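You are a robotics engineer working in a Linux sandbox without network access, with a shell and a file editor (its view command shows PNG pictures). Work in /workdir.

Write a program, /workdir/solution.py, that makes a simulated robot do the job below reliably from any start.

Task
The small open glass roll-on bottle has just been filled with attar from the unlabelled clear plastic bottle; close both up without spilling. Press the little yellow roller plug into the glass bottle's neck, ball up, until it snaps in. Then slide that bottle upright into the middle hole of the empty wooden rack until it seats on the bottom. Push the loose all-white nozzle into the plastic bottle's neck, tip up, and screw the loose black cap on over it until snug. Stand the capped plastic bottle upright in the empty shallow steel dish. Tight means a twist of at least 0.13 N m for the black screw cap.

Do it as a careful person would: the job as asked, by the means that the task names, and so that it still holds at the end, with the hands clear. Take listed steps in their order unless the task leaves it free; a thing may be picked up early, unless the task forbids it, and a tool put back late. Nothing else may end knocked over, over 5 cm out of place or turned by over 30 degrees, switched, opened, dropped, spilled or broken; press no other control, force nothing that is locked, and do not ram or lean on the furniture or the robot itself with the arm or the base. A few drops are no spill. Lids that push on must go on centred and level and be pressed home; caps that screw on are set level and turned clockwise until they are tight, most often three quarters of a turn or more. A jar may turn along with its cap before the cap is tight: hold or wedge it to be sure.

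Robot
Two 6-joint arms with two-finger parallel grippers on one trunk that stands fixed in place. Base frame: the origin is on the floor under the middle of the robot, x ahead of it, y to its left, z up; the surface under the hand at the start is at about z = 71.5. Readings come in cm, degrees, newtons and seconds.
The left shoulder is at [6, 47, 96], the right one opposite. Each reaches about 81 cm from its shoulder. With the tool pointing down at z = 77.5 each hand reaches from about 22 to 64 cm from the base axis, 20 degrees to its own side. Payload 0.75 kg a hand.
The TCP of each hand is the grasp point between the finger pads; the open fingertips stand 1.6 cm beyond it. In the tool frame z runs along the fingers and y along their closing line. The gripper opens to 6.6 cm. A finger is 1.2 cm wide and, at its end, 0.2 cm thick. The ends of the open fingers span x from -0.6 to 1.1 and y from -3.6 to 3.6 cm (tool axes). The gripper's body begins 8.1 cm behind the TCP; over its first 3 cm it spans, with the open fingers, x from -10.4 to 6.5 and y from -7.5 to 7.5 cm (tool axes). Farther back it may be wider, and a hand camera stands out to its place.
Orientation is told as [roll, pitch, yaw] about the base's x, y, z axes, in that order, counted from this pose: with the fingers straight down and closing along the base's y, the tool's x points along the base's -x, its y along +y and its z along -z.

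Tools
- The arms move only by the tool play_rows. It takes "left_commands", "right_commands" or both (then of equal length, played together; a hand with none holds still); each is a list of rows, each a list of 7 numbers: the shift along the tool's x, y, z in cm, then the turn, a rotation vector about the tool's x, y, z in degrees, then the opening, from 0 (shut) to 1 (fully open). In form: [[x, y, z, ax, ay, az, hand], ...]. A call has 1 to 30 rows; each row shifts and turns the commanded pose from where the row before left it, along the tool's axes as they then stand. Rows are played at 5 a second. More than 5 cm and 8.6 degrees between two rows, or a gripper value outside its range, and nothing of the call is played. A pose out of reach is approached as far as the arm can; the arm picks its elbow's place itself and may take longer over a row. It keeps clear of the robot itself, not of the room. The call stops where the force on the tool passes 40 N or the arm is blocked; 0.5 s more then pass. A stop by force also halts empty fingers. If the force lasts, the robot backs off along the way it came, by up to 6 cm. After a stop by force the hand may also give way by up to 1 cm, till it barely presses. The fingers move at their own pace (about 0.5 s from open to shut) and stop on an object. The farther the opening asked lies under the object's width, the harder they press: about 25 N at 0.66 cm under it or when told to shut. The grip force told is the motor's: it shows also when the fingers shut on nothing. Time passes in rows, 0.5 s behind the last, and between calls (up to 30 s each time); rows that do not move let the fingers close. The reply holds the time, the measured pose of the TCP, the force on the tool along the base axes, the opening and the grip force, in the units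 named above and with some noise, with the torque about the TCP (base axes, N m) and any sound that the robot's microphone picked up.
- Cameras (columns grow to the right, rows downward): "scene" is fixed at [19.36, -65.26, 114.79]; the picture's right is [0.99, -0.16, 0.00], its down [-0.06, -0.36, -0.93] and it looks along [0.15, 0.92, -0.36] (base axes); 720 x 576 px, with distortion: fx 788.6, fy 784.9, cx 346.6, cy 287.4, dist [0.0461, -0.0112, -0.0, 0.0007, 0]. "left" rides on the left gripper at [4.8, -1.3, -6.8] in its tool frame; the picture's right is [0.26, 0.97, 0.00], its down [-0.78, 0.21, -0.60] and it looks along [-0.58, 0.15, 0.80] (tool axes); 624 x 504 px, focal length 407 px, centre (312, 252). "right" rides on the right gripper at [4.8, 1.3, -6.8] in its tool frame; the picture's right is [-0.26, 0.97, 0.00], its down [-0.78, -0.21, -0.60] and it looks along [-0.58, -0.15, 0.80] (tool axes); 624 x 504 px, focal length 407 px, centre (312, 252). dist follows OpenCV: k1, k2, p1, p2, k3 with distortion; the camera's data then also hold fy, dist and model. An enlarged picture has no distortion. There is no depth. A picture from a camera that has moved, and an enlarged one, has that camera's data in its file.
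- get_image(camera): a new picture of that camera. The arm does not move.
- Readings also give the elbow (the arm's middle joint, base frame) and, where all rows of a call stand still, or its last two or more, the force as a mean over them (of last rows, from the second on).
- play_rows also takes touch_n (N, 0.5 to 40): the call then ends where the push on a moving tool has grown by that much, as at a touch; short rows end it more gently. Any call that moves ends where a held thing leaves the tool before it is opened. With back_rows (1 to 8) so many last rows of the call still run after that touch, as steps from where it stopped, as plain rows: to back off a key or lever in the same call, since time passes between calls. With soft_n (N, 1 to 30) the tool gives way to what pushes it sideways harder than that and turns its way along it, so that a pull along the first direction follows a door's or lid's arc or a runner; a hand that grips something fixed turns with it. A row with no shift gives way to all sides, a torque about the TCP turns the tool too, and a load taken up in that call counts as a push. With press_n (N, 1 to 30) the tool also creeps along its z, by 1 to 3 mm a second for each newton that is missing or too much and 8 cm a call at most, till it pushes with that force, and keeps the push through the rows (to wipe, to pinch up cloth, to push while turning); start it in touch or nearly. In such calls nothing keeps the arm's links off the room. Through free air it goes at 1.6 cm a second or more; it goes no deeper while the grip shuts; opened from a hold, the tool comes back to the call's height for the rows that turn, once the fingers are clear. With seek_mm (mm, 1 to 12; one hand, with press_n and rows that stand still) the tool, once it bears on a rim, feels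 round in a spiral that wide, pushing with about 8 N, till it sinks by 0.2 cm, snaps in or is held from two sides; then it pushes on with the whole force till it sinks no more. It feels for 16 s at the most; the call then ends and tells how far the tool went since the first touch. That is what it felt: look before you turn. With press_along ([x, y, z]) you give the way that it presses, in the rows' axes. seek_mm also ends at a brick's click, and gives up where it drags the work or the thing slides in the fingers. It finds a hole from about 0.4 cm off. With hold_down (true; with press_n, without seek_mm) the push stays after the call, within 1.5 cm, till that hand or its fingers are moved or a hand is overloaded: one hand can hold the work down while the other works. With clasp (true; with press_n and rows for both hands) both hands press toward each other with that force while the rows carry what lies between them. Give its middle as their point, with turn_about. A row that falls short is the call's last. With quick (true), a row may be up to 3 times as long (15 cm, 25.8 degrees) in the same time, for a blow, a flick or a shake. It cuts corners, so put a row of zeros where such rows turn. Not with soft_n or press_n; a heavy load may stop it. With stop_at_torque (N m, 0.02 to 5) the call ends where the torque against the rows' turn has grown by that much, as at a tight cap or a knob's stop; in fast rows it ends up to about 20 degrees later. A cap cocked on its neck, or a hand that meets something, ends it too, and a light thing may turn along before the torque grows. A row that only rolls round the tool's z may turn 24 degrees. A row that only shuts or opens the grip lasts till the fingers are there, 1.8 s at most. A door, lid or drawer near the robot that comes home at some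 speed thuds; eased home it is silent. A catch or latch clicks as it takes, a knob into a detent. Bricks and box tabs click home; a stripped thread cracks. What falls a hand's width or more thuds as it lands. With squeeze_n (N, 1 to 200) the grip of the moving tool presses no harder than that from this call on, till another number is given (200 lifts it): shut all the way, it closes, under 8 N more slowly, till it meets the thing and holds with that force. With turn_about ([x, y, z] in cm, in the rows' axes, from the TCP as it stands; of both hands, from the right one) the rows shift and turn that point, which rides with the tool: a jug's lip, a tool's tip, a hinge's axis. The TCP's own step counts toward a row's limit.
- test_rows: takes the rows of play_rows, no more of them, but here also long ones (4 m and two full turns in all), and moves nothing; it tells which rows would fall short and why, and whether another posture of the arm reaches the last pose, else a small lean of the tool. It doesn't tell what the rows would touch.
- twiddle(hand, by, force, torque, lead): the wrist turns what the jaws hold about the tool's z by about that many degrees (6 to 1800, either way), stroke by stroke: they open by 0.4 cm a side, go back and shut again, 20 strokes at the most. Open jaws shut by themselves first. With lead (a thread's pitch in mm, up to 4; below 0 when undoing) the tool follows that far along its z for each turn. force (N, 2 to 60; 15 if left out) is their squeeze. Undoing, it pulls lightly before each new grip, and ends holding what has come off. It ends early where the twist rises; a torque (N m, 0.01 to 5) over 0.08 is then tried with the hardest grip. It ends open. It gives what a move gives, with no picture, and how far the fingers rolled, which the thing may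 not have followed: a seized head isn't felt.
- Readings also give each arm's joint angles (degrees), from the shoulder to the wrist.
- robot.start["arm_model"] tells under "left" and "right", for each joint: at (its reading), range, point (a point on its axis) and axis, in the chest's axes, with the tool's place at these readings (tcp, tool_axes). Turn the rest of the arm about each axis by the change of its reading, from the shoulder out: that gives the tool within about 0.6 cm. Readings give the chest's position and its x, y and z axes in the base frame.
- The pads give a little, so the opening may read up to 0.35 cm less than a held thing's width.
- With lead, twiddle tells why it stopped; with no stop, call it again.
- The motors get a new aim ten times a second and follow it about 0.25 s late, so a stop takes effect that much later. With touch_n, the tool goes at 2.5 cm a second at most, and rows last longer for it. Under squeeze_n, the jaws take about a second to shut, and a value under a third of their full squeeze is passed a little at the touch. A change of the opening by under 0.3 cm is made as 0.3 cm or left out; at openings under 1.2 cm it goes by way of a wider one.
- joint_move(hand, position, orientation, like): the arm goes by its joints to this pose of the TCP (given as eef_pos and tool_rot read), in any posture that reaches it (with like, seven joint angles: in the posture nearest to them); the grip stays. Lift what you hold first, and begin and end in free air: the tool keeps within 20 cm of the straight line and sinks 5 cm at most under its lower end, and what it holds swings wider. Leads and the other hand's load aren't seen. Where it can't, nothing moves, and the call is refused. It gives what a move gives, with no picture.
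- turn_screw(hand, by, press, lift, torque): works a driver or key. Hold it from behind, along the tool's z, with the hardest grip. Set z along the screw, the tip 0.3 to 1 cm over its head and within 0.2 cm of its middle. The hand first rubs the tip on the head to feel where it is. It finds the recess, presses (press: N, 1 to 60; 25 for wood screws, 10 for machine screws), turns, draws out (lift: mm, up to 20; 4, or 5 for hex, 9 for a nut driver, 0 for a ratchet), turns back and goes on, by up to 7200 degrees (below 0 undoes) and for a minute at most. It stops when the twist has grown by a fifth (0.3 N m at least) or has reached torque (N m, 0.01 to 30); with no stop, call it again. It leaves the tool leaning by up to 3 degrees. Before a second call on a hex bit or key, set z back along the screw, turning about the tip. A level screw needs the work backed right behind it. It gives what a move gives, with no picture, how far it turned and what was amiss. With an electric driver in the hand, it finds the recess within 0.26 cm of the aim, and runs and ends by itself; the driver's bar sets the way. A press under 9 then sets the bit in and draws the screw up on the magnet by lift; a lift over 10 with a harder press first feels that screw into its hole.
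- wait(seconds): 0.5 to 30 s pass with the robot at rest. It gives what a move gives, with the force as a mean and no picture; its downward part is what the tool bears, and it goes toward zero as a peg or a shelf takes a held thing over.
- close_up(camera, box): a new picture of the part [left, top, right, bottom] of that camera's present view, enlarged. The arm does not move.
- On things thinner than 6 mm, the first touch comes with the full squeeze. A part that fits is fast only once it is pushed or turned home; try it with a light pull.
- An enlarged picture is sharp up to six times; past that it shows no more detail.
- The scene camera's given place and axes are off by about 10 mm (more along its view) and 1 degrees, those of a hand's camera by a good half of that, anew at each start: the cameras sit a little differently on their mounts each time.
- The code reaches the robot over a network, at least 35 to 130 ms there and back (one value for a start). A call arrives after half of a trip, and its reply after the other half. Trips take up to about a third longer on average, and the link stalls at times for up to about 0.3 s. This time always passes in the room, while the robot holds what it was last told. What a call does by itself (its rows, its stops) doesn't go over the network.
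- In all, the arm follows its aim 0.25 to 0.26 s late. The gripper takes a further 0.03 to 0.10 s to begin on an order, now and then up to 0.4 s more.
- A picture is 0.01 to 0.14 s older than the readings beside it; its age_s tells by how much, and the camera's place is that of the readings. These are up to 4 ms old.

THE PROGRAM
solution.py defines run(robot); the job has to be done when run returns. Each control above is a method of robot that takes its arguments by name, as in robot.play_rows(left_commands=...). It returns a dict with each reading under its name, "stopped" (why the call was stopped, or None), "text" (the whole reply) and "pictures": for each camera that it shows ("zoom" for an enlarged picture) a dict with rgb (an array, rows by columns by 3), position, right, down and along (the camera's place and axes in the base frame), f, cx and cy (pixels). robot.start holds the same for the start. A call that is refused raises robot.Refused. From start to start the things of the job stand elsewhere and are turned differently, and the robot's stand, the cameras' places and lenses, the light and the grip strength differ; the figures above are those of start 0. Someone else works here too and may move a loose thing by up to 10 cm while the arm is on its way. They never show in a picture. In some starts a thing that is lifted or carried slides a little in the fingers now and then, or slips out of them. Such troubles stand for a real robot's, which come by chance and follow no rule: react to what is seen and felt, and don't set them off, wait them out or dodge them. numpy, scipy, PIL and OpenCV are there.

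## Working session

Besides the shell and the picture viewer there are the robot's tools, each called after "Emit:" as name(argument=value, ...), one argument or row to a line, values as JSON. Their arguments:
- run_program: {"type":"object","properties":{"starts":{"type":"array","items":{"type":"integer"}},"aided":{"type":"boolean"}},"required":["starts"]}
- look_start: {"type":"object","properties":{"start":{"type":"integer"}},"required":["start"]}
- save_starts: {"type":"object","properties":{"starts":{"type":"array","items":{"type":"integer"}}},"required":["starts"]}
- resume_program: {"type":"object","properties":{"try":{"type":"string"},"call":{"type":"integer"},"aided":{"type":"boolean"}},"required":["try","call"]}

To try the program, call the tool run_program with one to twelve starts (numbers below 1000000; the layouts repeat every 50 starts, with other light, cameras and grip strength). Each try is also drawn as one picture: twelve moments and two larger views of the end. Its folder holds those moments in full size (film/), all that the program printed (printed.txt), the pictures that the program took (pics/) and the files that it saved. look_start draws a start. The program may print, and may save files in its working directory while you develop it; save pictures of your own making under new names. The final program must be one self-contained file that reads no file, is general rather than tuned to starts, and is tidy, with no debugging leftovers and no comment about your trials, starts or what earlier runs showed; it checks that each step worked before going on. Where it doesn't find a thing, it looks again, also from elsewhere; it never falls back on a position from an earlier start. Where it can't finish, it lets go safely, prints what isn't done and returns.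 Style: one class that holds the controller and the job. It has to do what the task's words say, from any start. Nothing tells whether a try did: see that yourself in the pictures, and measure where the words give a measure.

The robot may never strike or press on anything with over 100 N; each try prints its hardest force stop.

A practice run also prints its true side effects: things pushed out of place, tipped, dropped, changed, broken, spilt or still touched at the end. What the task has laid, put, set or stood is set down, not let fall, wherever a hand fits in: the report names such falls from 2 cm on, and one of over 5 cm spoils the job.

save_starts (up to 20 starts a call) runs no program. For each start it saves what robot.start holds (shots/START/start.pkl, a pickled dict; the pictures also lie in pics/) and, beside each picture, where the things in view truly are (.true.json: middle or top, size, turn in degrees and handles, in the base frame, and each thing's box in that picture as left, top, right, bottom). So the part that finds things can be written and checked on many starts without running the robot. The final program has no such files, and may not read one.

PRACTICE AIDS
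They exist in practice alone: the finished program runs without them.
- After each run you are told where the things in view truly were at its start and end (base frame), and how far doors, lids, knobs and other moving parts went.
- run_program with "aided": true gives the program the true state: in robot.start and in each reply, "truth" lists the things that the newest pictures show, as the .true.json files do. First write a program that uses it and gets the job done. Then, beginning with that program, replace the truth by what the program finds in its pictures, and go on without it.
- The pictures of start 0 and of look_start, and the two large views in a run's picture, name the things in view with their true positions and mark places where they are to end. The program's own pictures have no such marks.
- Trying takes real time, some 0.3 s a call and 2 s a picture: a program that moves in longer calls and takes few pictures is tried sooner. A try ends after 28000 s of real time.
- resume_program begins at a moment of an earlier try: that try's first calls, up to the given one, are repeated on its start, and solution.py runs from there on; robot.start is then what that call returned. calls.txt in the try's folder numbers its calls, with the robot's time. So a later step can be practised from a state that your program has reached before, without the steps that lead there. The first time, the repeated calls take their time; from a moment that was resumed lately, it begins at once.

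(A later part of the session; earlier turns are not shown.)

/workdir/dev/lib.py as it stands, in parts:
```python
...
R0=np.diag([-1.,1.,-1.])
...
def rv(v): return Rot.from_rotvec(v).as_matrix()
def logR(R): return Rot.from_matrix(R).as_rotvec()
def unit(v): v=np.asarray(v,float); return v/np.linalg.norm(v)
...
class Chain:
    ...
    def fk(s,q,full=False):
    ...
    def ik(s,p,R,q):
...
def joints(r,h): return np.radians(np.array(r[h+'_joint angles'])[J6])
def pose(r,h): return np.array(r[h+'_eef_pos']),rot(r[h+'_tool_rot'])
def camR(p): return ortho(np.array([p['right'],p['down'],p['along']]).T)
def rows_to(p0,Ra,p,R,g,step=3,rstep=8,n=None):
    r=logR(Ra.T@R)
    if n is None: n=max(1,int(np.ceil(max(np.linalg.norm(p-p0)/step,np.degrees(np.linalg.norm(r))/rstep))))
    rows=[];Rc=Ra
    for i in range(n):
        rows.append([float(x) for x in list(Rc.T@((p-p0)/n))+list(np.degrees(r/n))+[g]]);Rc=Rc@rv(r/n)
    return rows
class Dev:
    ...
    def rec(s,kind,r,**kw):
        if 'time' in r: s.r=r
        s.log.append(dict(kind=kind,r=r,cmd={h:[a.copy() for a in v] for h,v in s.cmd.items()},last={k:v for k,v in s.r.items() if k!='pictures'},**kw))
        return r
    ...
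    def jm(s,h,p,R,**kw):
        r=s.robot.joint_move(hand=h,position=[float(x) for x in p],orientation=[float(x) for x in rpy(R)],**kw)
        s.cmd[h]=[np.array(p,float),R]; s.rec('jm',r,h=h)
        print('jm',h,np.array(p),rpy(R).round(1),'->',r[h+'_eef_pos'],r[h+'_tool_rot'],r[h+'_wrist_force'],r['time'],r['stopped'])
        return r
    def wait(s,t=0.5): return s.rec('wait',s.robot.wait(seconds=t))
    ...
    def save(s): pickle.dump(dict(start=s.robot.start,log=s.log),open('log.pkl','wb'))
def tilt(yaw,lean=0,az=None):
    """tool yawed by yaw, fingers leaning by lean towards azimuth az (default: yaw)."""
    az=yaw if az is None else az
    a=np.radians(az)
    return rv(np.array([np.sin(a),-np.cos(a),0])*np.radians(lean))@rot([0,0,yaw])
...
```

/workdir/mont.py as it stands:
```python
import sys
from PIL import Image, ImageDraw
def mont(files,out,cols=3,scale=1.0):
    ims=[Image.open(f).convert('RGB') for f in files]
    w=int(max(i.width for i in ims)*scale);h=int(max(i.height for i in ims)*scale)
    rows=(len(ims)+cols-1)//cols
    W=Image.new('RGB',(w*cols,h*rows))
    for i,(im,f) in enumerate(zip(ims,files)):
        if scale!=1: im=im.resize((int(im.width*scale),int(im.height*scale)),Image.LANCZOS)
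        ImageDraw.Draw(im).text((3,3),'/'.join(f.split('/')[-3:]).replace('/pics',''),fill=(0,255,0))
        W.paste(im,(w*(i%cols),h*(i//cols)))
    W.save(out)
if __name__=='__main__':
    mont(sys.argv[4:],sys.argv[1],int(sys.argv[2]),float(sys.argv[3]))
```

View /workdir/m1.png

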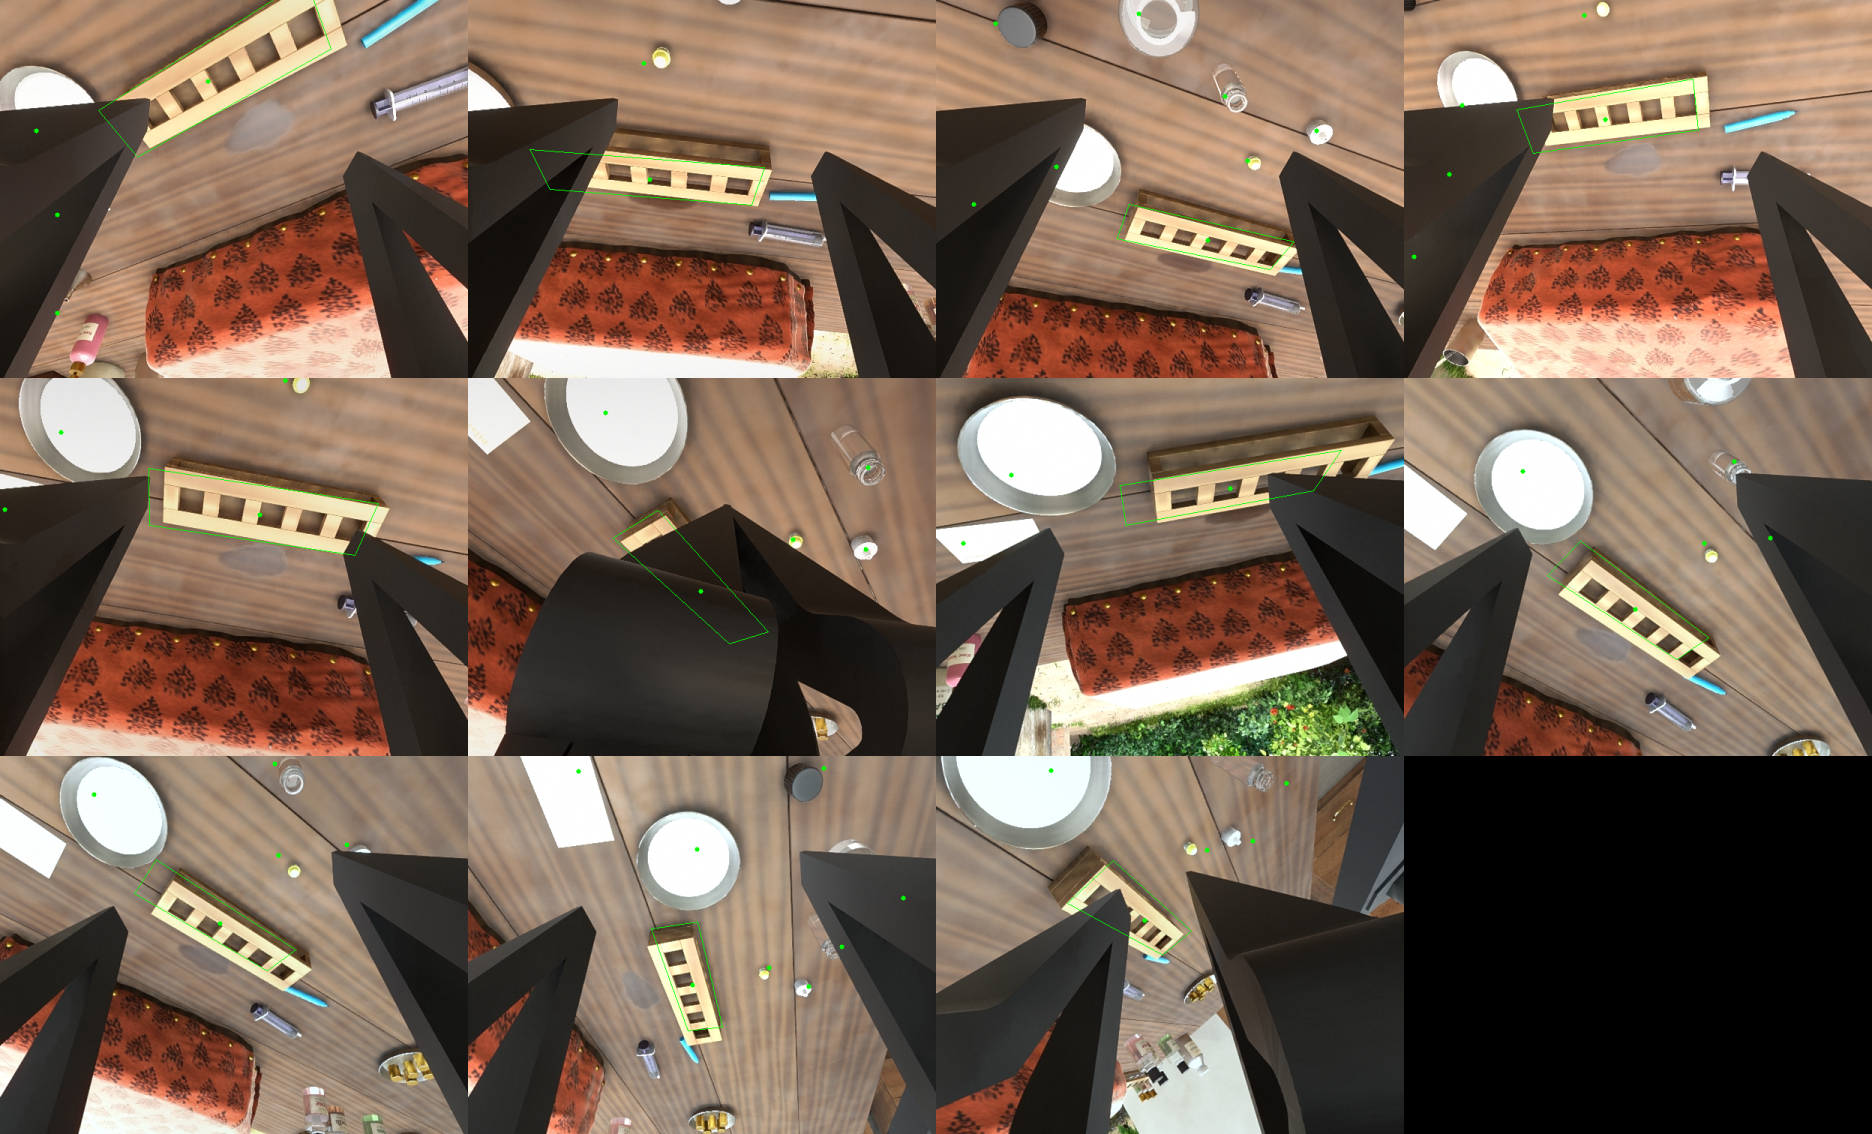

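```bash
cd /workdir && cat > dev/truepose.py <<'E'
import sys; sys.path.insert(0,'/workdir/dev')
from lib import *
import cv2
from scipy.optimize import least_squares
from scipy.ndimage import map_coordinates as mc
def seg(a,b,n,trim=0.12):
    t=np.linspace(trim,1-trim,n)[:,None];a=np.array(a,float);b=np.array(b,float)
    return a+(b-a)*t,np.tile(unit(b-a),(n,1))
def rect(cx,cy,hx,hy,z,nx,ny,flip=False):
    c=[(cx+hx,cy-hy,z),(cx+hx,cy+hy,z),(cx-hx,cy+hy,z),(cx-hx,cy-hy,z)]
    S=[seg(c[i],c[(i+1)%4],(ny,nx)[i%2],0.04 if (ny,nx)[i%2]>10 else 0.15) for i in range(4)]
    P=np.vstack([s[0] for s in S]);T=np.vstack([s[1] for s in S])
    return P,(-T if flip else T)
def circ(c,r,z,n):
    a=np.arange(n)*2*np.pi/n
    return np.c_[c[0]+r*np.cos(a),c[1]+r*np.sin(a),np.full(n,z)],np.c_[-np.sin(a),np.cos(a),0*a]
def model(T,g):
    c=T['bottle rack']['centre']
    L=[rect(c[0],c[1],2.6-g[0],9.6-g[0],g[4],8,30)]+[rect(c[0],c[1]+g[1]*k,1.1+g[2],1.1+g[2],g[4],4,4,True) for k in range(-2,3)]
    L.append(circ(T['white nozzle']['centre'],g[3],g[5],16))
    L.append(circ(T['roller plug']['centre'],0.6,72.35,12))
    P=np.vstack([l[0] for l in L]);Tn=np.vstack([l[1] for l in L]);kind=np.zeros(len(P),int)
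    p,t=circ(T['black screw cap']['centre'],g[6],74.1,16);P=np.vstack([P,p]);Tn=np.vstack([Tn,t]);kind=np.r_[kind,[2]*16]
    for x in g[7:]:
        p,t=seg((c[0]+x,c[1]-60,71.5),(c[0]+x,c[1]+35,71.5),60,0);P=np.vstack([P,p]);Tn=np.vstack([Tn,t]);kind=np.r_[kind,[1]*60]
    return P,Tn,kind
def proj(P,pos,R):
    c=(P-pos)@R; z=np.maximum(c[:,2],1e-3)
    return np.c_[311.5+407.1*c[:,0]/z,251.5+407.1*c[:,1]/z]
def normals(P,Tn,pos,R):
    u=proj(P,pos,R);t=proj(P+0.01*Tn,pos,R)-u;t/=np.linalg.norm(t,axis=1)[:,None]+1e-12
    return u,np.c_[t[:,1],-t[:,0]]
def samp(im,u): return mc(im,[u[...,1],u[...,0]],order=1,mode='nearest')
def search(G,mask,P,Tn,kind,pos,R,w):
    u,n=normals(P,Tn,pos,R);s=np.arange(-w,w+.01,.25);U=u[:,None]+n[:,None]*s[None,:,None]
    a=samp(G,U+.75*n[:,None]);b=samp(G,U-.75*n[:,None]);e=a-b
    e[kind==2]*=-1
    l=np.minimum(samp(G,U+2.5*n[:,None]),samp(G,U-2.5*n[:,None]))-samp(G,U)
    e[kind==1]=l[kind==1]
    i=e.argmax(1);k=np.arange(len(u));q=U[k,i]
    ok=(e[k,i]>10)&(i>0)&(i<len(s)-1)&(samp(mask,q)<.01)&(u>3).all(1)&(u<[620,500]).all(1)
    return q,n,ok
def fit(pic,mask,T,g,init=None):
    G=cv2.GaussianBlur(pic['rgb'][...,1].astype(np.float32),(0,0),.7)
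    pos=np.array(pic['position']);R=camR(pic);P,Tn,kind=model(T,g)
    if init is None:
        Gb=cv2.GaussianBlur(G,(0,0),2.);gx=cv2.Sobel(Gb,cv2.CV_32F,1,0)*(1-mask);gy=cv2.Sobel(Gb,cv2.CV_32F,0,1)*(1-mask)
        best=(-1,);m=kind==0
        for roll in range(-8,9,2):
          for dz in(-1,0,1):
            Rr=R@rv([0,0,np.radians(roll)]);pp=pos+[0,0,dz];u,n=normals(P[m],Tn[m],pp,Rr)
            d=np.stack(np.meshgrid(np.arange(-60,61,2),np.arange(-60,61,2)),-1).reshape(-1,1,2)
            U=np.clip(np.rint(u[None]+d).astype(int),0,[623,503])
            sc=np.clip(gx[U[...,1],U[...,0]]*n[:,0]+gy[U[...,1],U[...,0]]*n[:,1],-60,60).sum(1)
            i=sc.argmax()
            if sc[i]>best[0]: best=(sc[i],Rr,pp,u+d[i],P[m])
        _,R,pos,q,Pm=best
        ok=(q>0).all(1)&(q<[623,503]).all(1)
        x=least_squares(lambda x:(proj(Pm[ok],pos,R@rv(x))-q[ok]).ravel(),np.zeros(3)).x;R=R@rv(x)
    else: pos,R=init
    p0=np.array(pic['position'])
    for w in(7,5,4,3,2.5,2.5):
        q,n,ok=search(G,mask,P,Tn,kind,pos,R,w)
        f=lambda x:np.r_[((proj(P[ok],pos+x[:3],R@rv(x[3:]))-q[ok])*n[ok]).sum(1),(pos+x[:3]-p0)*.3]
        r=least_squares(f,np.zeros(6),loss='soft_l1',f_scale=.4);pos=pos+r.x[:3];R=R@rv(r.x[3:])
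    return pos,R,(q,n,ok),np.median(abs(r.fun))
def fingermask(pics):
    m=(np.max([p['rgb'].max(2) for p in pics],0)<110).astype(np.uint8)
    m=cv2.morphologyEx(m,cv2.MORPH_OPEN,np.ones((5,5)))
    return cv2.dilate(m,np.ones((11,11))).astype(np.float32)
def load(run):
    D=pickle.load(open(run+'/log.pkl','rb'));st=D['start'];T={t['name']:t for t in st['truth']}
    E=[e for e in D['log'] if e['kind']=='pic' and e['h']!='scene' and e['last'][e['h']+'_grip_width']>6.4]
    M={h:fingermask([e['r']['pictures'][h] for e in E if e['h']==h]) for h in {e['h'] for e in E}}
    return D,T,E,M
if __name__=='__main__':
    D,T,E,M=load(sys.argv[1]);g=np.array([0.03,3.6,0.0,1.0,74.6,72.7,1.28])
    H=[]
    for e in E:
        pic=e['r']['pictures'][e['h']]
        pos,R,(q,n,ok),res=fit(pic,M[e['h']],T,g)
        print(e['h'],pos-pic['position'],np.degrees(logR(R@camR(pic).T)),ok.sum(),round(res,2))
        xs=np.arange(15,75,.05);G=pic['rgb'][...,1].astype(np.float32)
        X,Y=np.meshgrid(xs,np.arange(-20,35,.5));u=proj(np.c_[X.ravel(),Y.ravel(),np.full(X.size,71.5)],pos,R)
        v=samp(G,u);v[(samp(M[e['h']],u)>0)|(u<0).any(1)|(u>[623,503]).any(1)]=np.nan
        H.append(np.nanmedian(v.reshape(X.shape),0))
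    H=np.array(H);cv2.imwrite('m1.png',cv2.resize(np.nan_to_num(H),None,fx=1,fy=6,interpolation=0))
E
python3 dev/truepose.py runs/005_start2 2>&1 | grep -v -i warn | head -24
```

```text
  H.append(np.nanmedian(v.reshape(X.shape),0))
left [ 0.4  -0.47  0.38] [-1.85  1.53  0.91] 131 0.05
left [ 0.1  -0.49  0.62] [-1.87  0.54  1.2 ] 153 0.22
left [ 0.33 -0.64  0.47] [-1.54  0.68  1.23] 131 0.02
left [-0.04 -0.53  0.25] [-1.74  0.4   1.07] 163 0.04
left [-0.16 -0.7   0.45] [-1.72  0.27  1.17] 181 0.23
left [-0.04 -0.57  0.56] [-1.79  0.62  1.13] 132 0.23
left [ 0.24 -0.44  0.45] [-1.93  1.11  0.98] 151 0.03
left [-0.02 -0.65  0.47] [-1.62  0.43  1.36] 176 0.19
left [ 0.21 -0.75  0.52] [-1.52  0.68  1.26] 181 0.24
left [0.38 0.12 0.42] [-1.33  0.61  0.34] 174 0.24
left [ 0.1  -0.64  0.4 ] [-1.59  0.47  0.97] 187 0.25
left [ 0.49 -0.41  0.44] [-1.32  0.41  1.04] 183 0.19
left [-0.52 -0.32  0.24] [-1.81  0.05  1.27] 165 0.24
left [ 0.61 -0.15  0.8 ] [-0.98  0.25  2.08] 184 0.24
left [ 0.07 -0.79  0.52] [-1.53  0.8   1.07] 194 0.24
left [ 0.48 -0.28  0.35] [-2.16  0.72  0.94] 146 0.07
left [-0.15 -0.26  0.2 ] [-2.1   0.79  0.75] 182 0.25
left [-0.62 -0.06  0.17] [-1.91 -0.02  1.22] 194 0.24
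left [-0.31 -0.45  0.32] [-1.84  0.33  1.2 ] 177 0.24
left [ 0.54 -0.38  0.93] [-1.12  0.36  2.09] 184 0.25
left [ 0.47 -0.57  0.62] [-1.69  1.02  1.08] 152 0.02
left [ 0.45 -0.28  0.43] [-1.46  0.51  0.63] 170 0.23
left [ 0.45 -0.29  0.42] [-1.51  0.51  0.63] 171 0.24
```

View /workdir/m1.png

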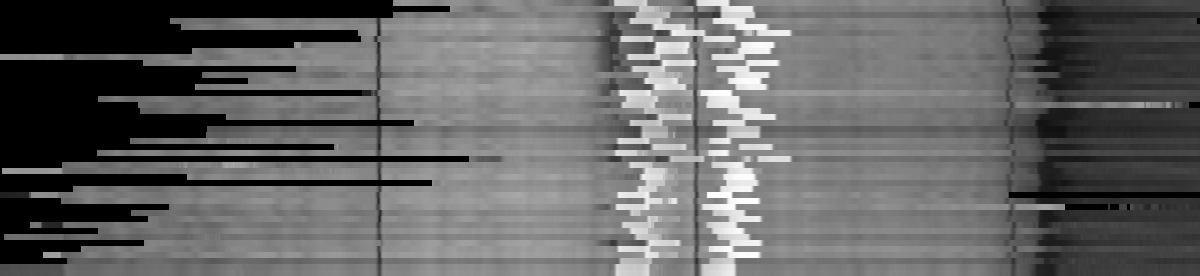

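```bash
cd /workdir && python3 - <<'E'
import re
s=open('dev/truepose.py').read()
s=s.replace("""    i=e.argmax(1);k=np.arange(len(u));q=U[k,i]
""","""    from scipy.ndimage import gaussian_filter1d as gf
    e=gf(e,2,axis=1,mode='nearest')
    i=e.argmax(1);k=np.arange(len(u));j=np.clip(i,1,len(s)-2)
    dd=np.clip(.5*(e[k,j-1]-e[k,j+1])/(e[k,j-1]-2*e[k,j]+e[k,j+1]-1e-9),-1,1)
    q=U[k,j]+n*(dd*.25)[:,None]
""")
s=s[:s.index("if __name__")]+'''
if __name__=='__main__':
    from scipy.sparse import lil_matrix
    D,T,E,M=load(sys.argv[1]);g=np.array([0.03,3.6,0.0,1.0,74.6,72.7,1.28,-14.05,1.8,17.6])
    poses=[fit(e['r']['pictures'][e['h']],M[e['h']],T,g[:7])[:2] for e in E]
    for it in range(2):
        F=[fit(e['r']['pictures'][e['h']],M[e['h']],T,g,p) for e,p in zip(E,poses)]
        free=[0,1,2,3,5,6,7,8,9]
        def f(x):
            gg=g.copy();gg[free]+=x[:9];P=model(T,gg)[0];o=[]
            for i,(pos,R,(q,n,ok),_) in enumerate(F):
                y=x[9+6*i:15+6*i];o.append(((proj(P[ok],pos+y[:3],R@rv(y[3:]))-q[ok])*n[ok]).sum(1))
            return np.concatenate(o)
        N=np.cumsum([0]+[a[2][2].sum() for a in F]);S=lil_matrix((N[-1],9+6*len(F)));S[:,:9]=1
        for i in range(len(F)):S[N[i]:N[i+1],9+6*i:15+6*i]=1
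        r=least_squares(f,np.zeros(9+6*len(F)),jac_sparsity=S,loss='soft_l1',f_scale=.3,x_scale='jac',max_nfev=25)
        g[free]+=r.x[:9];poses=[(a[0]+r.x[9+6*i:12+6*i],a[1]@rv(r.x[12+6*i:15+6*i])) for i,a in enumerate(F)]
        print(g.round(3).tolist(),np.median(abs(r.fun)),np.std(r.fun))
    pickle.dump([(e['h'],e['last'],e['cmd'],{k:v for k,v in e['r']['pictures'][e['h']].items() if k!='rgb'},p,np.median(abs(r.fun[N[i]:N[i+1]]))) for i,(e,p) in enumerate(zip(E,poses))],open(sys.argv[1]+'/poses.pkl','wb'))
'''
open('dev/truepose.py','w').write(s)
E
(python3 dev/truepose.py runs/005_start2 & python3 dev/truepose.py runs/005_start0; wait)
cat > dev/a3.py <<'E'
import sys; sys.path.insert(0,'/workdir/dev')
from lib import *
from scipy.optimize import least_squares
for run in sys.argv[1:]:
  st=pickle.load(open(run+'/log.pkl','rb'))['start']
  A=pickle.load(open(run+'/poses.pkl','rb'))
  for h in('left','right'):
    ch=Chain(st,h);L=[a for a in A if a[0]==h][:22]
    data=[]
    for _,r,cmd,pic,(pos,R),res in L:
        p,Rt=pose(r,h);q,_=ch.ik(p,Rt,joints(r,h));_,_,J,P,Ax=ch.fk(q,True)
        # gravity torques from point masses
        ms=[(1,(P[1]+P[2])/2,.8),(2,(P[2]+P[4])/2,.8),(4,P[4]+Rt[:,2]*7,.8),(5,p+Rt@[-6,0,-10],.2)]
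        tau=np.array([sum(m*9.81*np.cross(c-P[i],[0,0,-1])@Ax[i]/100 for j,c,m in ms if j>=i or (j==2 and i==3 and False)) for i in range(6)])
        qc,_=ch.ik(*cmd[h],q)
        data.append((q,J,tau,np.array(pic['position']),camR(pic),pos,R,p,Rt,qc-q))
    def res(x,mode):
        o=[]
        for q,J,tau,cp,cR,pos,R,p,Rt,lag in data:
            dq=x[:6].copy()
            if 's' in mode: dq+=x[12:18]*tau
            if 'b' in mode: dq+=x[18:24]*np.tanh(tau/.05)
            if 'l' in mode: dq+=x[24:30]*lag
            d=J@dq;w=d[3:]+Rt@x[9:12];t=d[:3]+np.cross(d[3:],cp-p)+Rt@x[6:9]
            if 'w' in mode: w=w+x[33:36];t=t+x[30:33]+np.cross(x[33:36],cp-[35,0,80])
            o.append(np.r_[cp+t-pos,logR(rv(w)@cR@R.T)*25])
        return np.r_[np.concatenate(o),x[:6]*.5,x[6:9]*.02,x[9:12]*.5,x[12:24]*.3,x[24:30]*.01,x[30:33]*.02,x[33:]*.5]
    for mode in('','s','sw','sb','sbl','sblw'):
        r=least_squares(res,np.zeros(36),args=(mode,));e=r.fun[:6*len(data)].reshape(-1,6)
        print(run[-6:],h,mode,'rms pos',e[:,:3].std(0),'rot',np.degrees(e[:,3:].std(0)/25))
        if mode in('s','sblw'):
            x=r.x;print('     off',np.degrees(x[:6]),'mount',x[6:9],np.degrees(x[9:12]),'sag',np.degrees(x[12:18]))
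            if mode!='s':print('     back',np.degrees(x[18:24]),'lag',x[24:30],'w',x[30:33],np.degrees(x[33:]))
E
python3 dev/a3.py runs/005_start2 runs/005_start0
```

```text
[0.002, 3.6, -0.004, 1.009, 74.6, 72.759, 1.287, -14.107, 1.818, 17.65] 0.09587644987509657 0.2587151486116779
[0.002, 3.601, -0.004, 1.01, 74.6, 72.758, 1.293, -14.108, 1.82, 17.654] 0.096196386685989 0.25736959860401454
[-0.011, 3.601, -0.02, 1.015, 74.6, 72.792, 1.262, -14.109, 1.818, 17.611] 0.13172198844606298 0.2683346149633618
[-0.012, 3.601, -0.02, 1.016, 74.6, 72.793, 1.28, -14.11, 1.819, 17.615] 0.13365553205351188 0.27609330678063965
start2 left  rms pos [0.04 0.08 0.06] rot [0.07 0.06 0.02]
start2 left s rms pos [0.04 0.08 0.03] rot [0.1  0.04 0.03]
     off [-0.22 -1.21  0.6   1.26 -1.09 -4.82] mount [-0.3  -0.91 -0.1 ] [ 0.09 -0.22 -5.35] sag [-0.    0.05  0.07  0.54 -0.    1.47]
start2 left sw rms pos [0.02 0.02 0.02] rot [0.05 0.05 0.02]
start2 left sb rms pos [0.04 0.08 0.03] rot [0.11 0.04 0.03]
start2 left sbl rms pos [0.04 0.08 0.03] rot [0.1  0.04 0.03]
start2 left sblw rms pos [0.02 0.02 0.02] rot [0.05 0.05 0.02]
     off [-0.22  0.07 -0.    1.28 -1.15 -0.28] mount [-0.23 -0.54 -0.16] [ 0.05 -0.11 -0.52] sag [ 0.   -0.01  0.02  0.34 -0.    1.8 ]
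     back [-0.    0.19 -0.01  0.   -0.01 -0.05] lag [ 0.07  0.01  0.    0.05 -0.01  0.04] w [-0.14  0.21  0.44] [-0.2  -0.23  0.28]
start2 right  rms pos [0.08 0.11 0.11] rot [0.23 0.25 0.11]
start2 right s rms pos [0.07 0.12 0.06] rot [0.24 0.21 0.12]
     off [-1.7   2.14 -2.29  1.82  4.12 10.12] mount [-0.29 -0.82 -0.08] [  0.26   0.66 -10.68] sag [ 0.   -0.11  0.15 -0.07 -0.71  4.9 ]
start2 right sw rms pos [0.02 0.03 0.03] rot [0.06 0.06 0.04]
start2 right sb rms pos [0.07 0.12 0.05] rot [0.25 0.18 0.11]
start2 right sbl rms pos [0.07 0.12 0.05] rot [0.25 0.18 0.11]
start2 right sblw rms pos [0.02 0.03 0.03] rot [0.06 0.06 0.04]
     off [-1.38  0.11  0.08  1.69  3.67  0.12] mount [-0.46  0.29  0.1 ] [0.28 0.53 0.5 ] sag [-0.   -0.01 -0.11  0.35 -0.2   1.94]
     back [ 0.    0.32  0.23 -0.03  0.05 -0.11] lag [-0.04 -0.    0.01 -0.01 -0.01  0.02] w [0.65 0.22 0.22] [ 0.2  -0.13  0.85]
start0 left  rms pos [0.04 0.08 0.06] rot [0.09 0.13 0.06]
start0 left s rms pos [0.04 0.08 0.05] rot [0.12 0.1  0.06]
     off [ 1.26 -0.58  1.36 -2.37 -1.78  2.58] mount [ 0.42  0.25 -0.85] [-0.15 -0.07  4.04] sag [ 0.    0.03 -0.16  0.25 -0.15  2.05]
start0 left sw rms pos [0.03 0.04 0.03] rot [0.05 0.06 0.04]
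start0 left sb rms pos [0.04 0.08 0.05] rot [0.12 0.1  0.06]
start0 left sbl rms pos [0.04 0.07 0.04] rot [0.12 0.11 0.06]
start0 left sblw rms pos [0.03 0.04 0.03] rot [0.05 0.05 0.04]
     off [ 0.86  0.06  0.26 -2.12 -2.16 -1.68] mount [ 0.3   0.05 -0.69] [-0.12  0.01  0.38] sag [-0.    0.01 -0.02  0.71 -0.07 -0.65]
     back [0.   0.17 0.72 0.02 0.01 0.13] lag [ 0.01  0.   -0.    0.04  0.03 -0.03] w [-0.07 -0.28  0.77] [-0.15 -0.61  0.19]
start0 right  rms pos [0.03 0.06 0.04] rot [0.12 0.13 0.04]
start0 right s rms pos [0.03 0.06 0.04] rot [0.14 0.1  0.04]
     off [ 1.46 -0.42  0.97 -2.84 -1.47  0.29] mount [ 0.   -0.26 -0.07] [-0.16 -0.07 -0.56] sag [ 0.    0.02 -0.12  0.28 -0.16 -0.37]
start0 right sw rms pos [0.02 0.02 0.02] rot [0.04 0.04 0.03]
start0 right sb rms pos [0.03 0.06 0.04] rot [0.13 0.1  0.04]
start0 right sbl rms pos [0.03 0.06 0.04] rot [0.13 0.09 0.04]
start0 right sblw rms pos [0.02 0.02 0.02] rot [0.04 0.04 0.03]
     off [ 1.23 -0.03  0.2  -2.78 -1.15  0.19] mount [ 0.03 -0.41 -0.12] [-0.25 -0.05 -0.97] sag [ 0.   -0.01 -0.17  0.02  0.04  2.14]
     back [ 0.   -0.09  0.56  0.   -0.25 -0.11] lag [0.03 0.02 0.03 0.05 0.03 0.  ] w [-0.32  0.06 -0.3 ] [-0.27  0.11 -0.3 ]
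```

```bash
cd /workdir
cat > solution.py <<'E'
import sys; sys.path.insert(0,'/workdir/dev')
from lib import *
def run(robot):
    d=Dev(robot);h='right';ch=d.ch[h];out=open('o.txt','w')
    d.jm('left',[30,38,100],R0)
    d.jm(h,[33,-3,90],R0)
    q0,_=ch.ik(*d.cmd[h],joints(d.r,h))
    def play(Q,tag):
        rows=[];cur=d.cmd[h]
        for q in Q:
            nx=ch.fk(q);rows+=rows_to(*cur,*nx,1.0,n=1);cur=nx
        r=robot.play_rows(right_commands=rows);d.cmd[h]=list(cur);d.rec('q',r,Q=Q,tag=tag)
        qm,_=ch.ik(*pose(r,h),joints(r,h))
        print(tag,np.degrees(Q[-1]-q0),np.degrees(qm-q0),np.array(r[h+'_eef_pos'])-[33,-3,90],r['stopped'],file=out)
    st=np.radians([.08,.25,.15,.1,.1,.1]);q=q0.copy()
    for s,n in((1,10),(-1,24),(1,20)):
        for i in range(n):
            q=q+s*st;play([q],'stair')
    band=np.radians([.25,1.0,.7,.3,.4,.3])
    rng=np.random.default_rng(0)
    for name,amps,rep in(('fast',np.linspace(2.5,.6,10),1),('slow',np.linspace(1.8,.6,6),2),('fast3',np.linspace(2,.8,6),1)):
        for k in range(7):
            q=q0+band*rng.uniform(-1,1)
            Q=[]
            for i,a in enumerate(amps): Q+=[q+band*a*(-1)**i]*rep
            play(Q+[q],name)
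            qm,_=ch.ik(*pose(d.r,h),joints(d.r,h));print('      lag',np.degrees(q-qm),file=out)
    for i in range(3):
        r=d.wait(3);print(np.array(r[h+'_eef_pos'])-[33,-3,90],file=out)
    d.save()
E
```

```text
(no output)
```

Emit:
run_program(
  starts=[0],
)

```text
start 0: the program crashed; ended at 43 s after 57 calls; force stops 0; side effects: none; picture: runs/006_start0/film.png
truly, at the start (base frame, cm): roller plug middle [43.0, 11.0, 72.3], turned -90.0 degrees; roll-on bottle middle [44.4, 16.1, 74.8], turned 35.0 degrees; third rack hole top [53.0, 11.0, 72.3], turned -90.0 degrees; plain plastic bottle middle [30.7, 6.2, 76.1], turned 74.0 degrees; steel drip dish middle [49.5, -6.0, 72.4], turned -90.0 degrees; black screw cap middle [38.0, -11.0, 72.8], turned -90.0 degrees; white nozzle middle [38.0, 15.0, 72.6], turned -90.0 degrees; bottle rack middle [53.0, 11.0, 73.0], turned -90.0 degrees; tester card middle [58.0, -14.0, 71.5], turned -95.0 degrees; felt pen middle [56.4, 26.1, 71.9], turned 8.0 degrees; syringe middle [63.5, 27.2, 72.4], turned -96.0 degrees; syringe plunger middle [63.4, 25.4, 72.4], slid to -0.0 (shut 0.0, open 5.8); gold cap middle [55.0, 50.2, 73.0], turned -90.0 degrees; small glass beaker middle [59.0, -28.0, 74.4], turned -90.0 degrees; gold cap middle [57.5, 51.0, 73.0], turned -90.0 degrees; gold cap middle [56.0, 53.1, 73.0], turned -90.0 degrees
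truly, at the end (base frame, cm): roller plug middle [43.0, 11.0, 72.3], turned -90.0 degrees; roll-on bottle middle [44.4, 16.1, 74.8], turned 35.0 degrees; third rack hole top [53.0, 11.0, 72.3], turned -90.0 degrees; plain plastic bottle middle [30.7, 6.2, 76.1], turned 74.0 degrees; steel drip dish middle [49.5, -6.0, 72.4], turned -90.0 degrees; black screw cap middle [38.0, -11.0, 72.8], turned -90.0 degrees; white nozzle middle [38.0, 15.0, 72.6], turned -90.0 degrees; bottle rack middle [53.0, 11.0, 73.0], turned -90.0 degrees; tester card middle [58.0, -14.0, 71.5], turned -95.0 degrees; gold cap middle [55.0, 50.2, 73.0], turned -90.0 degrees; gold cap middle [56.0, 53.1, 73.0], turned -90.0 degrees; gold cap middle [57.5, 51.0, 73.0], turned -90.0 degrees; felt pen middle [56.4, 26.1, 71.9], turned 8.0 degrees; steel cap dish middle [57.5, 51.0, 72.3], turned -90.0 degrees; gold cap middle [60.0, 50.2, 73.0], turned -90.0 degrees; gold cap middle [59.0, 53.1, 73.0], turned -90.0 degrees
truly, parts that move: syringe plunger slides from 0 (shut) to 58 (open) mm: -0 at the start, -0 to -0 on the way, -0 at the end
jm left [ 30  38 100] [0. 0. 0.] -> [30.08, 37.92, 99.53] [0.5, 1.5, 0.2] [10.3, -5.4, 4.1] 1.3 None
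jm right [33 -3 90] [0. 0. 0.] -> [32.94, -3.16, 89.79] [-0.3, 0.4, 0.2] [2.6, 2.4, 4.9] 2.3 None
Traceback (most recent call last):
  File "solution.py", line 26, in run
    play(Q+[q],name)
    ~~~~^^^^^^^^^^^^
  File "solution.py", line 12, in play
    r=robot.play_rows(right_commands=rows);d.cmd[h]=list(cur);d.rec('q',r,Q=Q,tag=tag)
Refused: row 2 steps farther than a row can; nothing moved
```

```bash
cd /workdir && cut -c1-130 runs/006_start0/o.txt | sed 's/stair//; s/None//' | awk 'NR%1==0' | head -56
```

```text
 [0.08 0.25 0.15 0.1  0.1  0.1 ] [-0.05  0.62  0.34  0.06 -0.1  -0.27] [-0.08 -0.18 -0.73] 
 [0.16 0.5  0.3  0.2  0.2  0.2 ] [ 0.15  0.91  0.33  0.08 -0.02  0.32] [-0.27 -0.13 -0.98] 
 [0.24 0.75 0.45 0.3  0.3  0.3 ] [ 0.3   0.93  0.94  0.09 -0.06  0.46] [-0.53 -0.3  -1.3 ] 
 [0.32 1.   0.6  0.4  0.4  0.4 ] [0.26 1.43 0.97 0.53 0.24 0.4 ] [-0.73 -0.4  -1.76] 
 [0.4  1.25 0.75 0.5  0.5  0.5 ] [0.3  1.75 0.97 0.47 0.59 0.44] [-0.83 -0.53 -2.04] 
 [0.48 1.5  0.9  0.6  0.6  0.6 ] [0.34 1.76 1.22 0.55 0.6  0.45] [-0.95 -0.61 -2.17] 
 [0.56 1.75 1.05 0.7  0.7  0.7 ] [0.49 2.06 1.32 0.65 0.61 0.45] [-1.14 -0.61 -2.48] 
 [0.64 2.   1.2  0.8  0.8  0.8 ] [0.56 2.12 1.68 0.63 0.64 0.61] [-1.29 -0.75 -2.7 ] 
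 [0.72 2.25 1.35 0.9  0.9  0.9 ] [0.78 2.38 1.69 0.57 0.67 0.74] [-1.47 -0.71 -2.94] 
 [0.8 2.5 1.5 1.  1.  1. ] [0.78 2.66 1.78 0.95 0.73 1.01] [-1.63 -0.74 -3.22] 
 [0.72 2.25 1.35 0.9  0.9  0.9 ] [0.81 2.74 1.72 0.78 0.96 0.98] [-1.64 -0.81 -3.26] 
 [0.64 2.   1.2  0.8  0.8  0.8 ] [0.75 2.72 1.57 0.8  0.91 1.03] [-1.55 -0.75 -3.17] 
 [0.56 1.75 1.05 0.7  0.7  0.7 ] [0.65 2.82 1.39 0.84 0.91 0.92] [-1.45 -0.72 -3.17] 
 [0.48 1.5  0.9  0.6  0.6  0.6 ] [0.61 2.77 1.46 0.68 0.57 0.93] [-1.32 -0.69 -3.17] 
 [0.4  1.25 0.75 0.5  0.5  0.5 ] [0.56 2.72 1.53 0.7  0.47 0.49] [-1.29 -0.7  -3.16] 
 [0.32 1.   0.6  0.4  0.4  0.4 ] [0.42 2.81 0.96 0.61 0.67 0.37] [-1.05 -0.61 -2.97] 
 [0.24 0.75 0.45 0.3  0.3  0.3 ] [0.4  2.76 1.01 0.4  0.44 0.32] [-0.94 -0.6  -2.95] 
 [0.16 0.5  0.3  0.2  0.2  0.2 ] [0.32 2.73 0.87 0.24 0.27 0.4 ] [-0.77 -0.55 -2.87] 
 [0.08 0.25 0.15 0.1  0.1  0.1 ] [0.19 2.66 0.63 0.13 0.18 0.31] [-0.55 -0.49 -2.69] 
 [0. 0. 0. 0. 0. 0.] [0.16 2.69 0.33 0.   0.26 0.32] [-0.43 -0.43 -2.57] 
 [-0.08 -0.25 -0.15 -0.1  -0.1  -0.1 ] [-0.04  2.34  0.26  0.02 -0.13  0.13] [-0.17 -0.33 -2.23] 
 [-0.16 -0.5  -0.3  -0.2  -0.2  -0.2 ] [-0.04  2.31  0.26 -0.08 -0.14 -0.14] [-0.13 -0.34 -2.2 ] 
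 [-0.24 -0.75 -0.45 -0.3  -0.3  -0.3 ] [-0.1   1.97  0.26 -0.05 -0.25 -0.21] [-0.05 -0.29 -1.9 ] 
 [-0.32 -1.   -0.6  -0.4  -0.4  -0.4 ] [-0.23  1.85  0.19 -0.06 -0.43 -0.33] [ 0.11 -0.26 -1.76] 
 [-0.4  -1.25 -0.75 -0.5  -0.5  -0.5 ] [-0.25  1.55 -0.1  -0.48 -0.33 -0.34] [ 0.32 -0.22 -1.35] 
 [-0.48 -1.5  -0.9  -0.6  -0.6  -0.6 ] [-0.41  1.4  -0.46 -0.47 -0.4  -0.49] [ 0.55 -0.11 -1.03] 
 [-0.56 -1.75 -1.05 -0.7  -0.7  -0.7 ] [-0.56  1.14 -0.68 -0.43 -0.36 -0.56] [ 0.72 -0.07 -0.68] 
 [-0.64 -2.   -1.2  -0.8  -0.8  -0.8 ] [-0.55  0.69 -0.72 -0.82 -0.58 -0.56] [ 0.9  -0.01 -0.25] 
 [-0.72 -2.25 -1.35 -0.9  -0.9  -0.9 ] [-0.54  0.42 -0.76 -0.86 -0.77 -0.55] [0.97 0.08 0.02] 
 [-0.8 -2.5 -1.5 -1.  -1.  -1. ] [-0.64  0.3  -0.87 -0.83 -0.77 -0.56] [1.07 0.09 0.18] 
 [-0.88 -2.75 -1.65 -1.1  -1.1  -1.1 ] [-0.73  0.17 -1.18 -1.06 -0.72 -1.01] [1.28 0.12 0.46] 
 [-0.96 -3.   -1.8  -1.2  -1.2  -1.2 ] [-0.92  0.01 -1.83 -1.1  -0.77 -1.11] [1.61 0.3  0.95] 
 [-1.04 -3.25 -1.95 -1.3  -1.3  -1.3 ] [-0.98 -0.48 -1.8  -1.1  -1.03 -1.19] [1.72 0.37 1.39] 
 [-1.12 -3.5  -2.1  -1.4  -1.4  -1.4 ] [-1.02 -0.6  -1.77 -1.05 -1.03 -1.15] [1.74 0.35 1.48] 
 [-1.04 -3.25 -1.95 -1.3  -1.3  -1.3 ] [-1.03 -0.61 -1.81 -1.08 -1.11 -1.16] [1.78 0.38 1.52] 
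 [-0.96 -3.   -1.8  -1.2  -1.2  -1.2 ] [-1.   -0.65 -1.72 -1.17 -1.22 -1.11] [1.78 0.38 1.51] 
 [-0.88 -2.75 -1.65 -1.1  -1.1  -1.1 ] [-0.93 -0.67 -1.24 -1.11 -1.4  -1.03] [1.63 0.3  1.27] 
 [-0.8 -2.5 -1.5 -1.  -1.  -1. ] [-0.88 -0.61 -1.35 -1.11 -0.99 -0.98] [1.54 0.24 1.27] 
 [-0.72 -2.25 -1.35 -0.9  -0.9  -0.9 ] [-0.78 -0.64 -1.34 -1.08 -0.83 -0.98] [1.42 0.25 1.29] 
 [-0.64 -2.   -1.2  -0.8  -0.8  -0.8 ] [-0.69 -0.67 -1.18 -0.85 -0.57 -0.94] [1.2  0.2  1.23] 
 [-0.56 -1.75 -1.05 -0.7  -0.7  -0.7 ] [-0.54 -0.68 -0.95 -0.85 -0.79 -0.78] [1.07 0.25 1.12] 
 [-0.48 -1.5  -0.9  -0.6  -0.6  -0.6 ] [-0.48 -0.7  -0.86 -0.74 -0.66 -0.74] [0.95 0.23 1.09] 
 [-0.4  -1.25 -0.75 -0.5  -0.5  -0.5 ] [-0.44 -0.65 -0.77 -0.62 -0.62 -0.72] [0.85 0.22 0.99] 
 [-0.32 -1.   -0.6  -0.4  -0.4  -0.4 ] [-0.33 -0.59 -0.72 -0.6  -0.59 -0.21] [0.74 0.24 0.91] 
 [-0.24 -0.75 -0.45 -0.3  -0.3  -0.3 ] [-0.36 -0.31 -0.49 -0.24 -0.52 -0.32] [0.58 0.16 0.54] 
 [-0.16 -0.5  -0.3  -0.2  -0.2  -0.2 ] [-0.31  0.07 -0.51 -0.29 -0.44 -0.25] [0.52 0.13 0.2 ] 
 [-0.08 -0.25 -0.15 -0.1  -0.1  -0.1 ] [-0.19  0.05  0.46 -0.23 -0.53 -0.23] [ 0.19 -0.16 -0.28] 
 [0. 0. 0. 0. 0. 0.] [-0.01  0.52  0.39 -0.26 -0.13 -0.05] [-0.02 -0.22 -0.67] 
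 [0.08 0.25 0.15 0.1  0.1  0.1 ] [ 0.08  0.58  0.36 -0.17 -0.1  -0.08] [-0.12 -0.16 -0.7 ] 
 [0.16 0.5  0.3  0.2  0.2  0.2 ] [ 0.06  0.83  0.51  0.25 -0.01 -0.11] [-0.29 -0.21 -1.  ] 
 [0.24 0.75 0.45 0.3  0.3  0.3 ] [ 0.14  1.06  0.59  0.27  0.03 -0.04] [-0.4  -0.24 -1.25] 
 [0.32 1.   0.6  0.4  0.4  0.4 ] [0.23 1.23 1.06 0.23 0.06 0.45] [-0.59 -0.43 -1.63] 
 [0.4  1.25 0.75 0.5  0.5  0.5 ] [0.25 1.46 1.43 0.37 0.   0.42] [-0.75 -0.56 -2.02] 
 [0.48 1.5  0.9  0.6  0.6  0.6 ] [0.38 1.87 1.3  0.43 0.23 0.52] [-0.9  -0.55 -2.31] 
```

```bash
cd /workdir && cat > solution.py <<'E'
import sys; sys.path.insert(0,'/workdir/dev')
from lib import *
def run(robot):
    d=Dev(robot);h='right';ch=d.ch[h];out=open('o.txt','w')
    d.jm('left',[30,38,100],R0)
    d.jm(h,[33,-3,90],R0)
    q0,_=ch.ik(*d.cmd[h],joints(d.r,h))
    def play(Q,tag,**kw):
        rows=[];cur=d.cmd[h]
        for q in Q:
            nx=ch.fk(q);rows+=rows_to(*cur,*nx,1.0,n=1);cur=nx
        t=d.r['time']
        r=robot.play_rows(right_commands=rows,**kw);d.cmd[h]=list(cur);d.rec('q',r,Q=Q,tag=tag)
        qm,_=ch.ik(*pose(r,h),joints(r,h))
        return np.degrees(Q[-1]-qm),np.array(r[h+'_eef_pos'])-ch.fk(Q[-1])[0],r['time']-t,r['stopped']
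    rng=np.random.default_rng(0)
    band=np.radians([.2,1.15,-.5,.3,.4,.3])
    for name,amps,rep in(('none',[0],1),('fast2.5',np.linspace(2.5,.5,12),1),('fast2',np.linspace(2,.5,8),1),('fast1.5',np.linspace(1.5,.5,8),1),('slow1.8',np.linspace(1.8,.5,8),2),('slow1.3',np.linspace(1.3,.5,6),2),('long',np.linspace(2.2,.3,28),1),('const1',np.ones(12),1)):
        A=[]
        for k in range(8):
            q=q0+band*rng.uniform(-1,1,6)
            Q=[]
            for i,a in enumerate(amps): Q+=[q+band*a*(-1)**i]*rep
            try: A.append(play(Q+[q],name))
            except robot.Refused as e: print(name,e,file=out);break
        if A:
            L=np.array([a[0] for a in A]);P=np.array([a[1] for a in A])
            print(name,'lag',L.mean(0),'sd',L.std(0),'pos',P.mean(0),'sd',P.std(0),np.mean([a[2] for a in A]).round(1),len(Q)+1,{a[3] for a in A},file=out)
    for i in range(4):
        r=d.wait(3);print(np.array(r[h+'_eef_pos'])-[33,-3,90],file=out)
    d.save()
E
```

```text
(no output)
```

Emit:
run_program(
  starts=[0],
  aided=true,
)

```text
start 0: the program ran to its end; ended at 220 s after 70 calls; force stops 0; side effects: none; picture: runs/007_start0/film.png
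truly, at the start (base frame, cm): roller plug middle [43.0, 11.0, 72.3], turned -90.0 degrees; roll-on bottle middle [44.4, 16.1, 74.8], turned 35.0 degrees; third rack hole top [53.0, 11.0, 72.3], turned -90.0 degrees; plain plastic bottle middle [30.7, 6.2, 76.1], turned 74.0 degrees; steel drip dish middle [49.5, -6.0, 72.4], turned -90.0 degrees; black screw cap middle [38.0, -11.0, 72.8], turned -90.0 degrees; white nozzle middle [38.0, 15.0, 72.6], turned -90.0 degrees; bottle rack middle [53.0, 11.0, 73.0], turned -90.0 degrees; tester card middle [58.0, -14.0, 71.5], turned -95.0 degrees; felt pen middle [56.4, 26.1, 71.9], turned 8.0 degrees; syringe middle [63.5, 27.2, 72.4], turned -96.0 degrees; syringe plunger middle [63.4, 25.4, 72.4], slid to -0.0 (shut 0.0, open 5.8); gold cap middle [55.0, 50.2, 73.0], turned -90.0 degrees; small glass beaker middle [59.0, -28.0, 74.4], turned -90.0 degrees; gold cap middle [57.5, 51.0, 73.0], turned -90.0 degrees; gold cap middle [56.0, 53.1, 73.0], turned -90.0 degrees
truly, at the end (base frame, cm): roller plug middle [43.0, 11.0, 72.3], turned -90.0 degrees; roll-on bottle middle [44.4, 16.1, 74.8], turned 35.0 degrees; third rack hole top [53.0, 11.0, 72.3], turned -90.0 degrees; plain plastic bottle middle [30.7, 6.2, 76.1], turned 74.0 degrees; steel drip dish middle [49.5, -6.0, 72.4], turned -90.0 degrees; black screw cap middle [38.0, -11.0, 72.8], turned -90.0 degrees; white nozzle middle [38.0, 15.0, 72.6], turned -90.0 degrees; bottle rack middle [53.0, 11.0, 73.0], turned -90.0 degrees; tester card middle [58.0, -14.0, 71.5], turned -95.0 degrees; gold cap middle [55.0, 50.2, 73.0], turned -90.0 degrees; gold cap middle [56.0, 53.1, 73.0], turned -90.0 degrees; gold cap middle [57.5, 51.0, 73.0], turned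 -90.0 degrees; felt pen middle [56.4, 26.1, 71.9], turned 8.0 degrees; steel cap dish middle [57.5, 51.0, 72.3], turned -90.0 degrees; gold cap middle [60.0, 50.2, 73.0], turned -90.0 degrees; gold cap middle [59.0, 53.1, 73.0], turned -90.0 degrees
truly, parts that move: syringe plunger slides from 0 (shut) to 58 (open) mm: -0 at the start, -0 to -0 on the way, -0 at the end
jm left [ 30  38 100] [0. 0. 0.] -> [30.08, 37.92, 99.53] [0.5, 1.5, 0.2] [10.3, -5.4, 4.1] 1.3 None
jm right [33 -3 90] [0. 0. 0.] -> [32.94, -3.16, 89.79] [-0.3, 0.4, 0.2] [2.6, 2.4, 4.9] 2.3 None
```

```bash
cd /workdir && cat $(ls -d runs/*|tail -1)/o.txt
```

```text
none lag [-0.04 -0.97 -0.43 -0.04 -0.01 -0.06] sd [0.09 0.56 0.25 0.11 0.14 0.1 ] pos [-0.21 -0.24 -1.09] sd [0.12 0.1  0.5 ] 1.0 2 {None}
fast2.5 lag [-0.07 -1.58 -0.49 -0.02  0.06 -0.01] sd [0.05 0.3  0.35 0.08 0.22 0.09] pos [-0.28 -0.32 -1.66] sd [0.07 0.07 0.17] 3.2 13 {None}
fast2 lag [-0.06 -1.61 -0.51 -0.02  0.11  0.02] sd [0.07 0.29 0.25 0.05 0.15 0.09] pos [-0.26 -0.32 -1.7 ] sd [0.05 0.08 0.22] 2.4 9 {None}
fast1.5 lag [ 0.01 -1.65 -0.45 -0.06  0.11  0.02] sd [0.05 0.58 0.25 0.08 0.16 0.11] pos [-0.21 -0.32 -1.71] sd [0.07 0.08 0.51] 2.4 9 {None}
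slow1.8 lag [-0.1  -1.43 -0.52 -0.01  0.11 -0.08] sd [0.09 0.14 0.22 0.09 0.17 0.21] pos [-0.27 -0.27 -1.55] sd [0.11 0.06 0.19] 4.0 17 {None}
slow1.3 lag [-0.15 -1.42 -0.66  0.05  0.16 -0.1 ] sd [0.07 0.17 0.25 0.1  0.14 0.1 ] pos [-0.33 -0.31 -1.6 ] sd [0.1  0.07 0.18] 3.2 13 {None}
long lag [-0.18 -1.38 -0.63  0.18  0.05 -0.19] sd [0.05 0.28 0.14 0.07 0.07 0.09] pos [-0.32 -0.33 -1.56] sd [0.07 0.07 0.24] 6.4 29 {None}
const1 lag [-0.21 -1.24 -0.84  0.17  0.26 -0.24] sd [0.06 0.33 0.3  0.03 0.12 0.09] pos [-0.35 -0.32 -1.53] sd [0.05 0.1  0.34] 3.2 13 {None}
[-0.45 -0.63 -1.75]
[-0.44 -0.62 -1.73]
[-0.44 -0.63 -1.67]
[-0.43 -0.61 -1.62]
```

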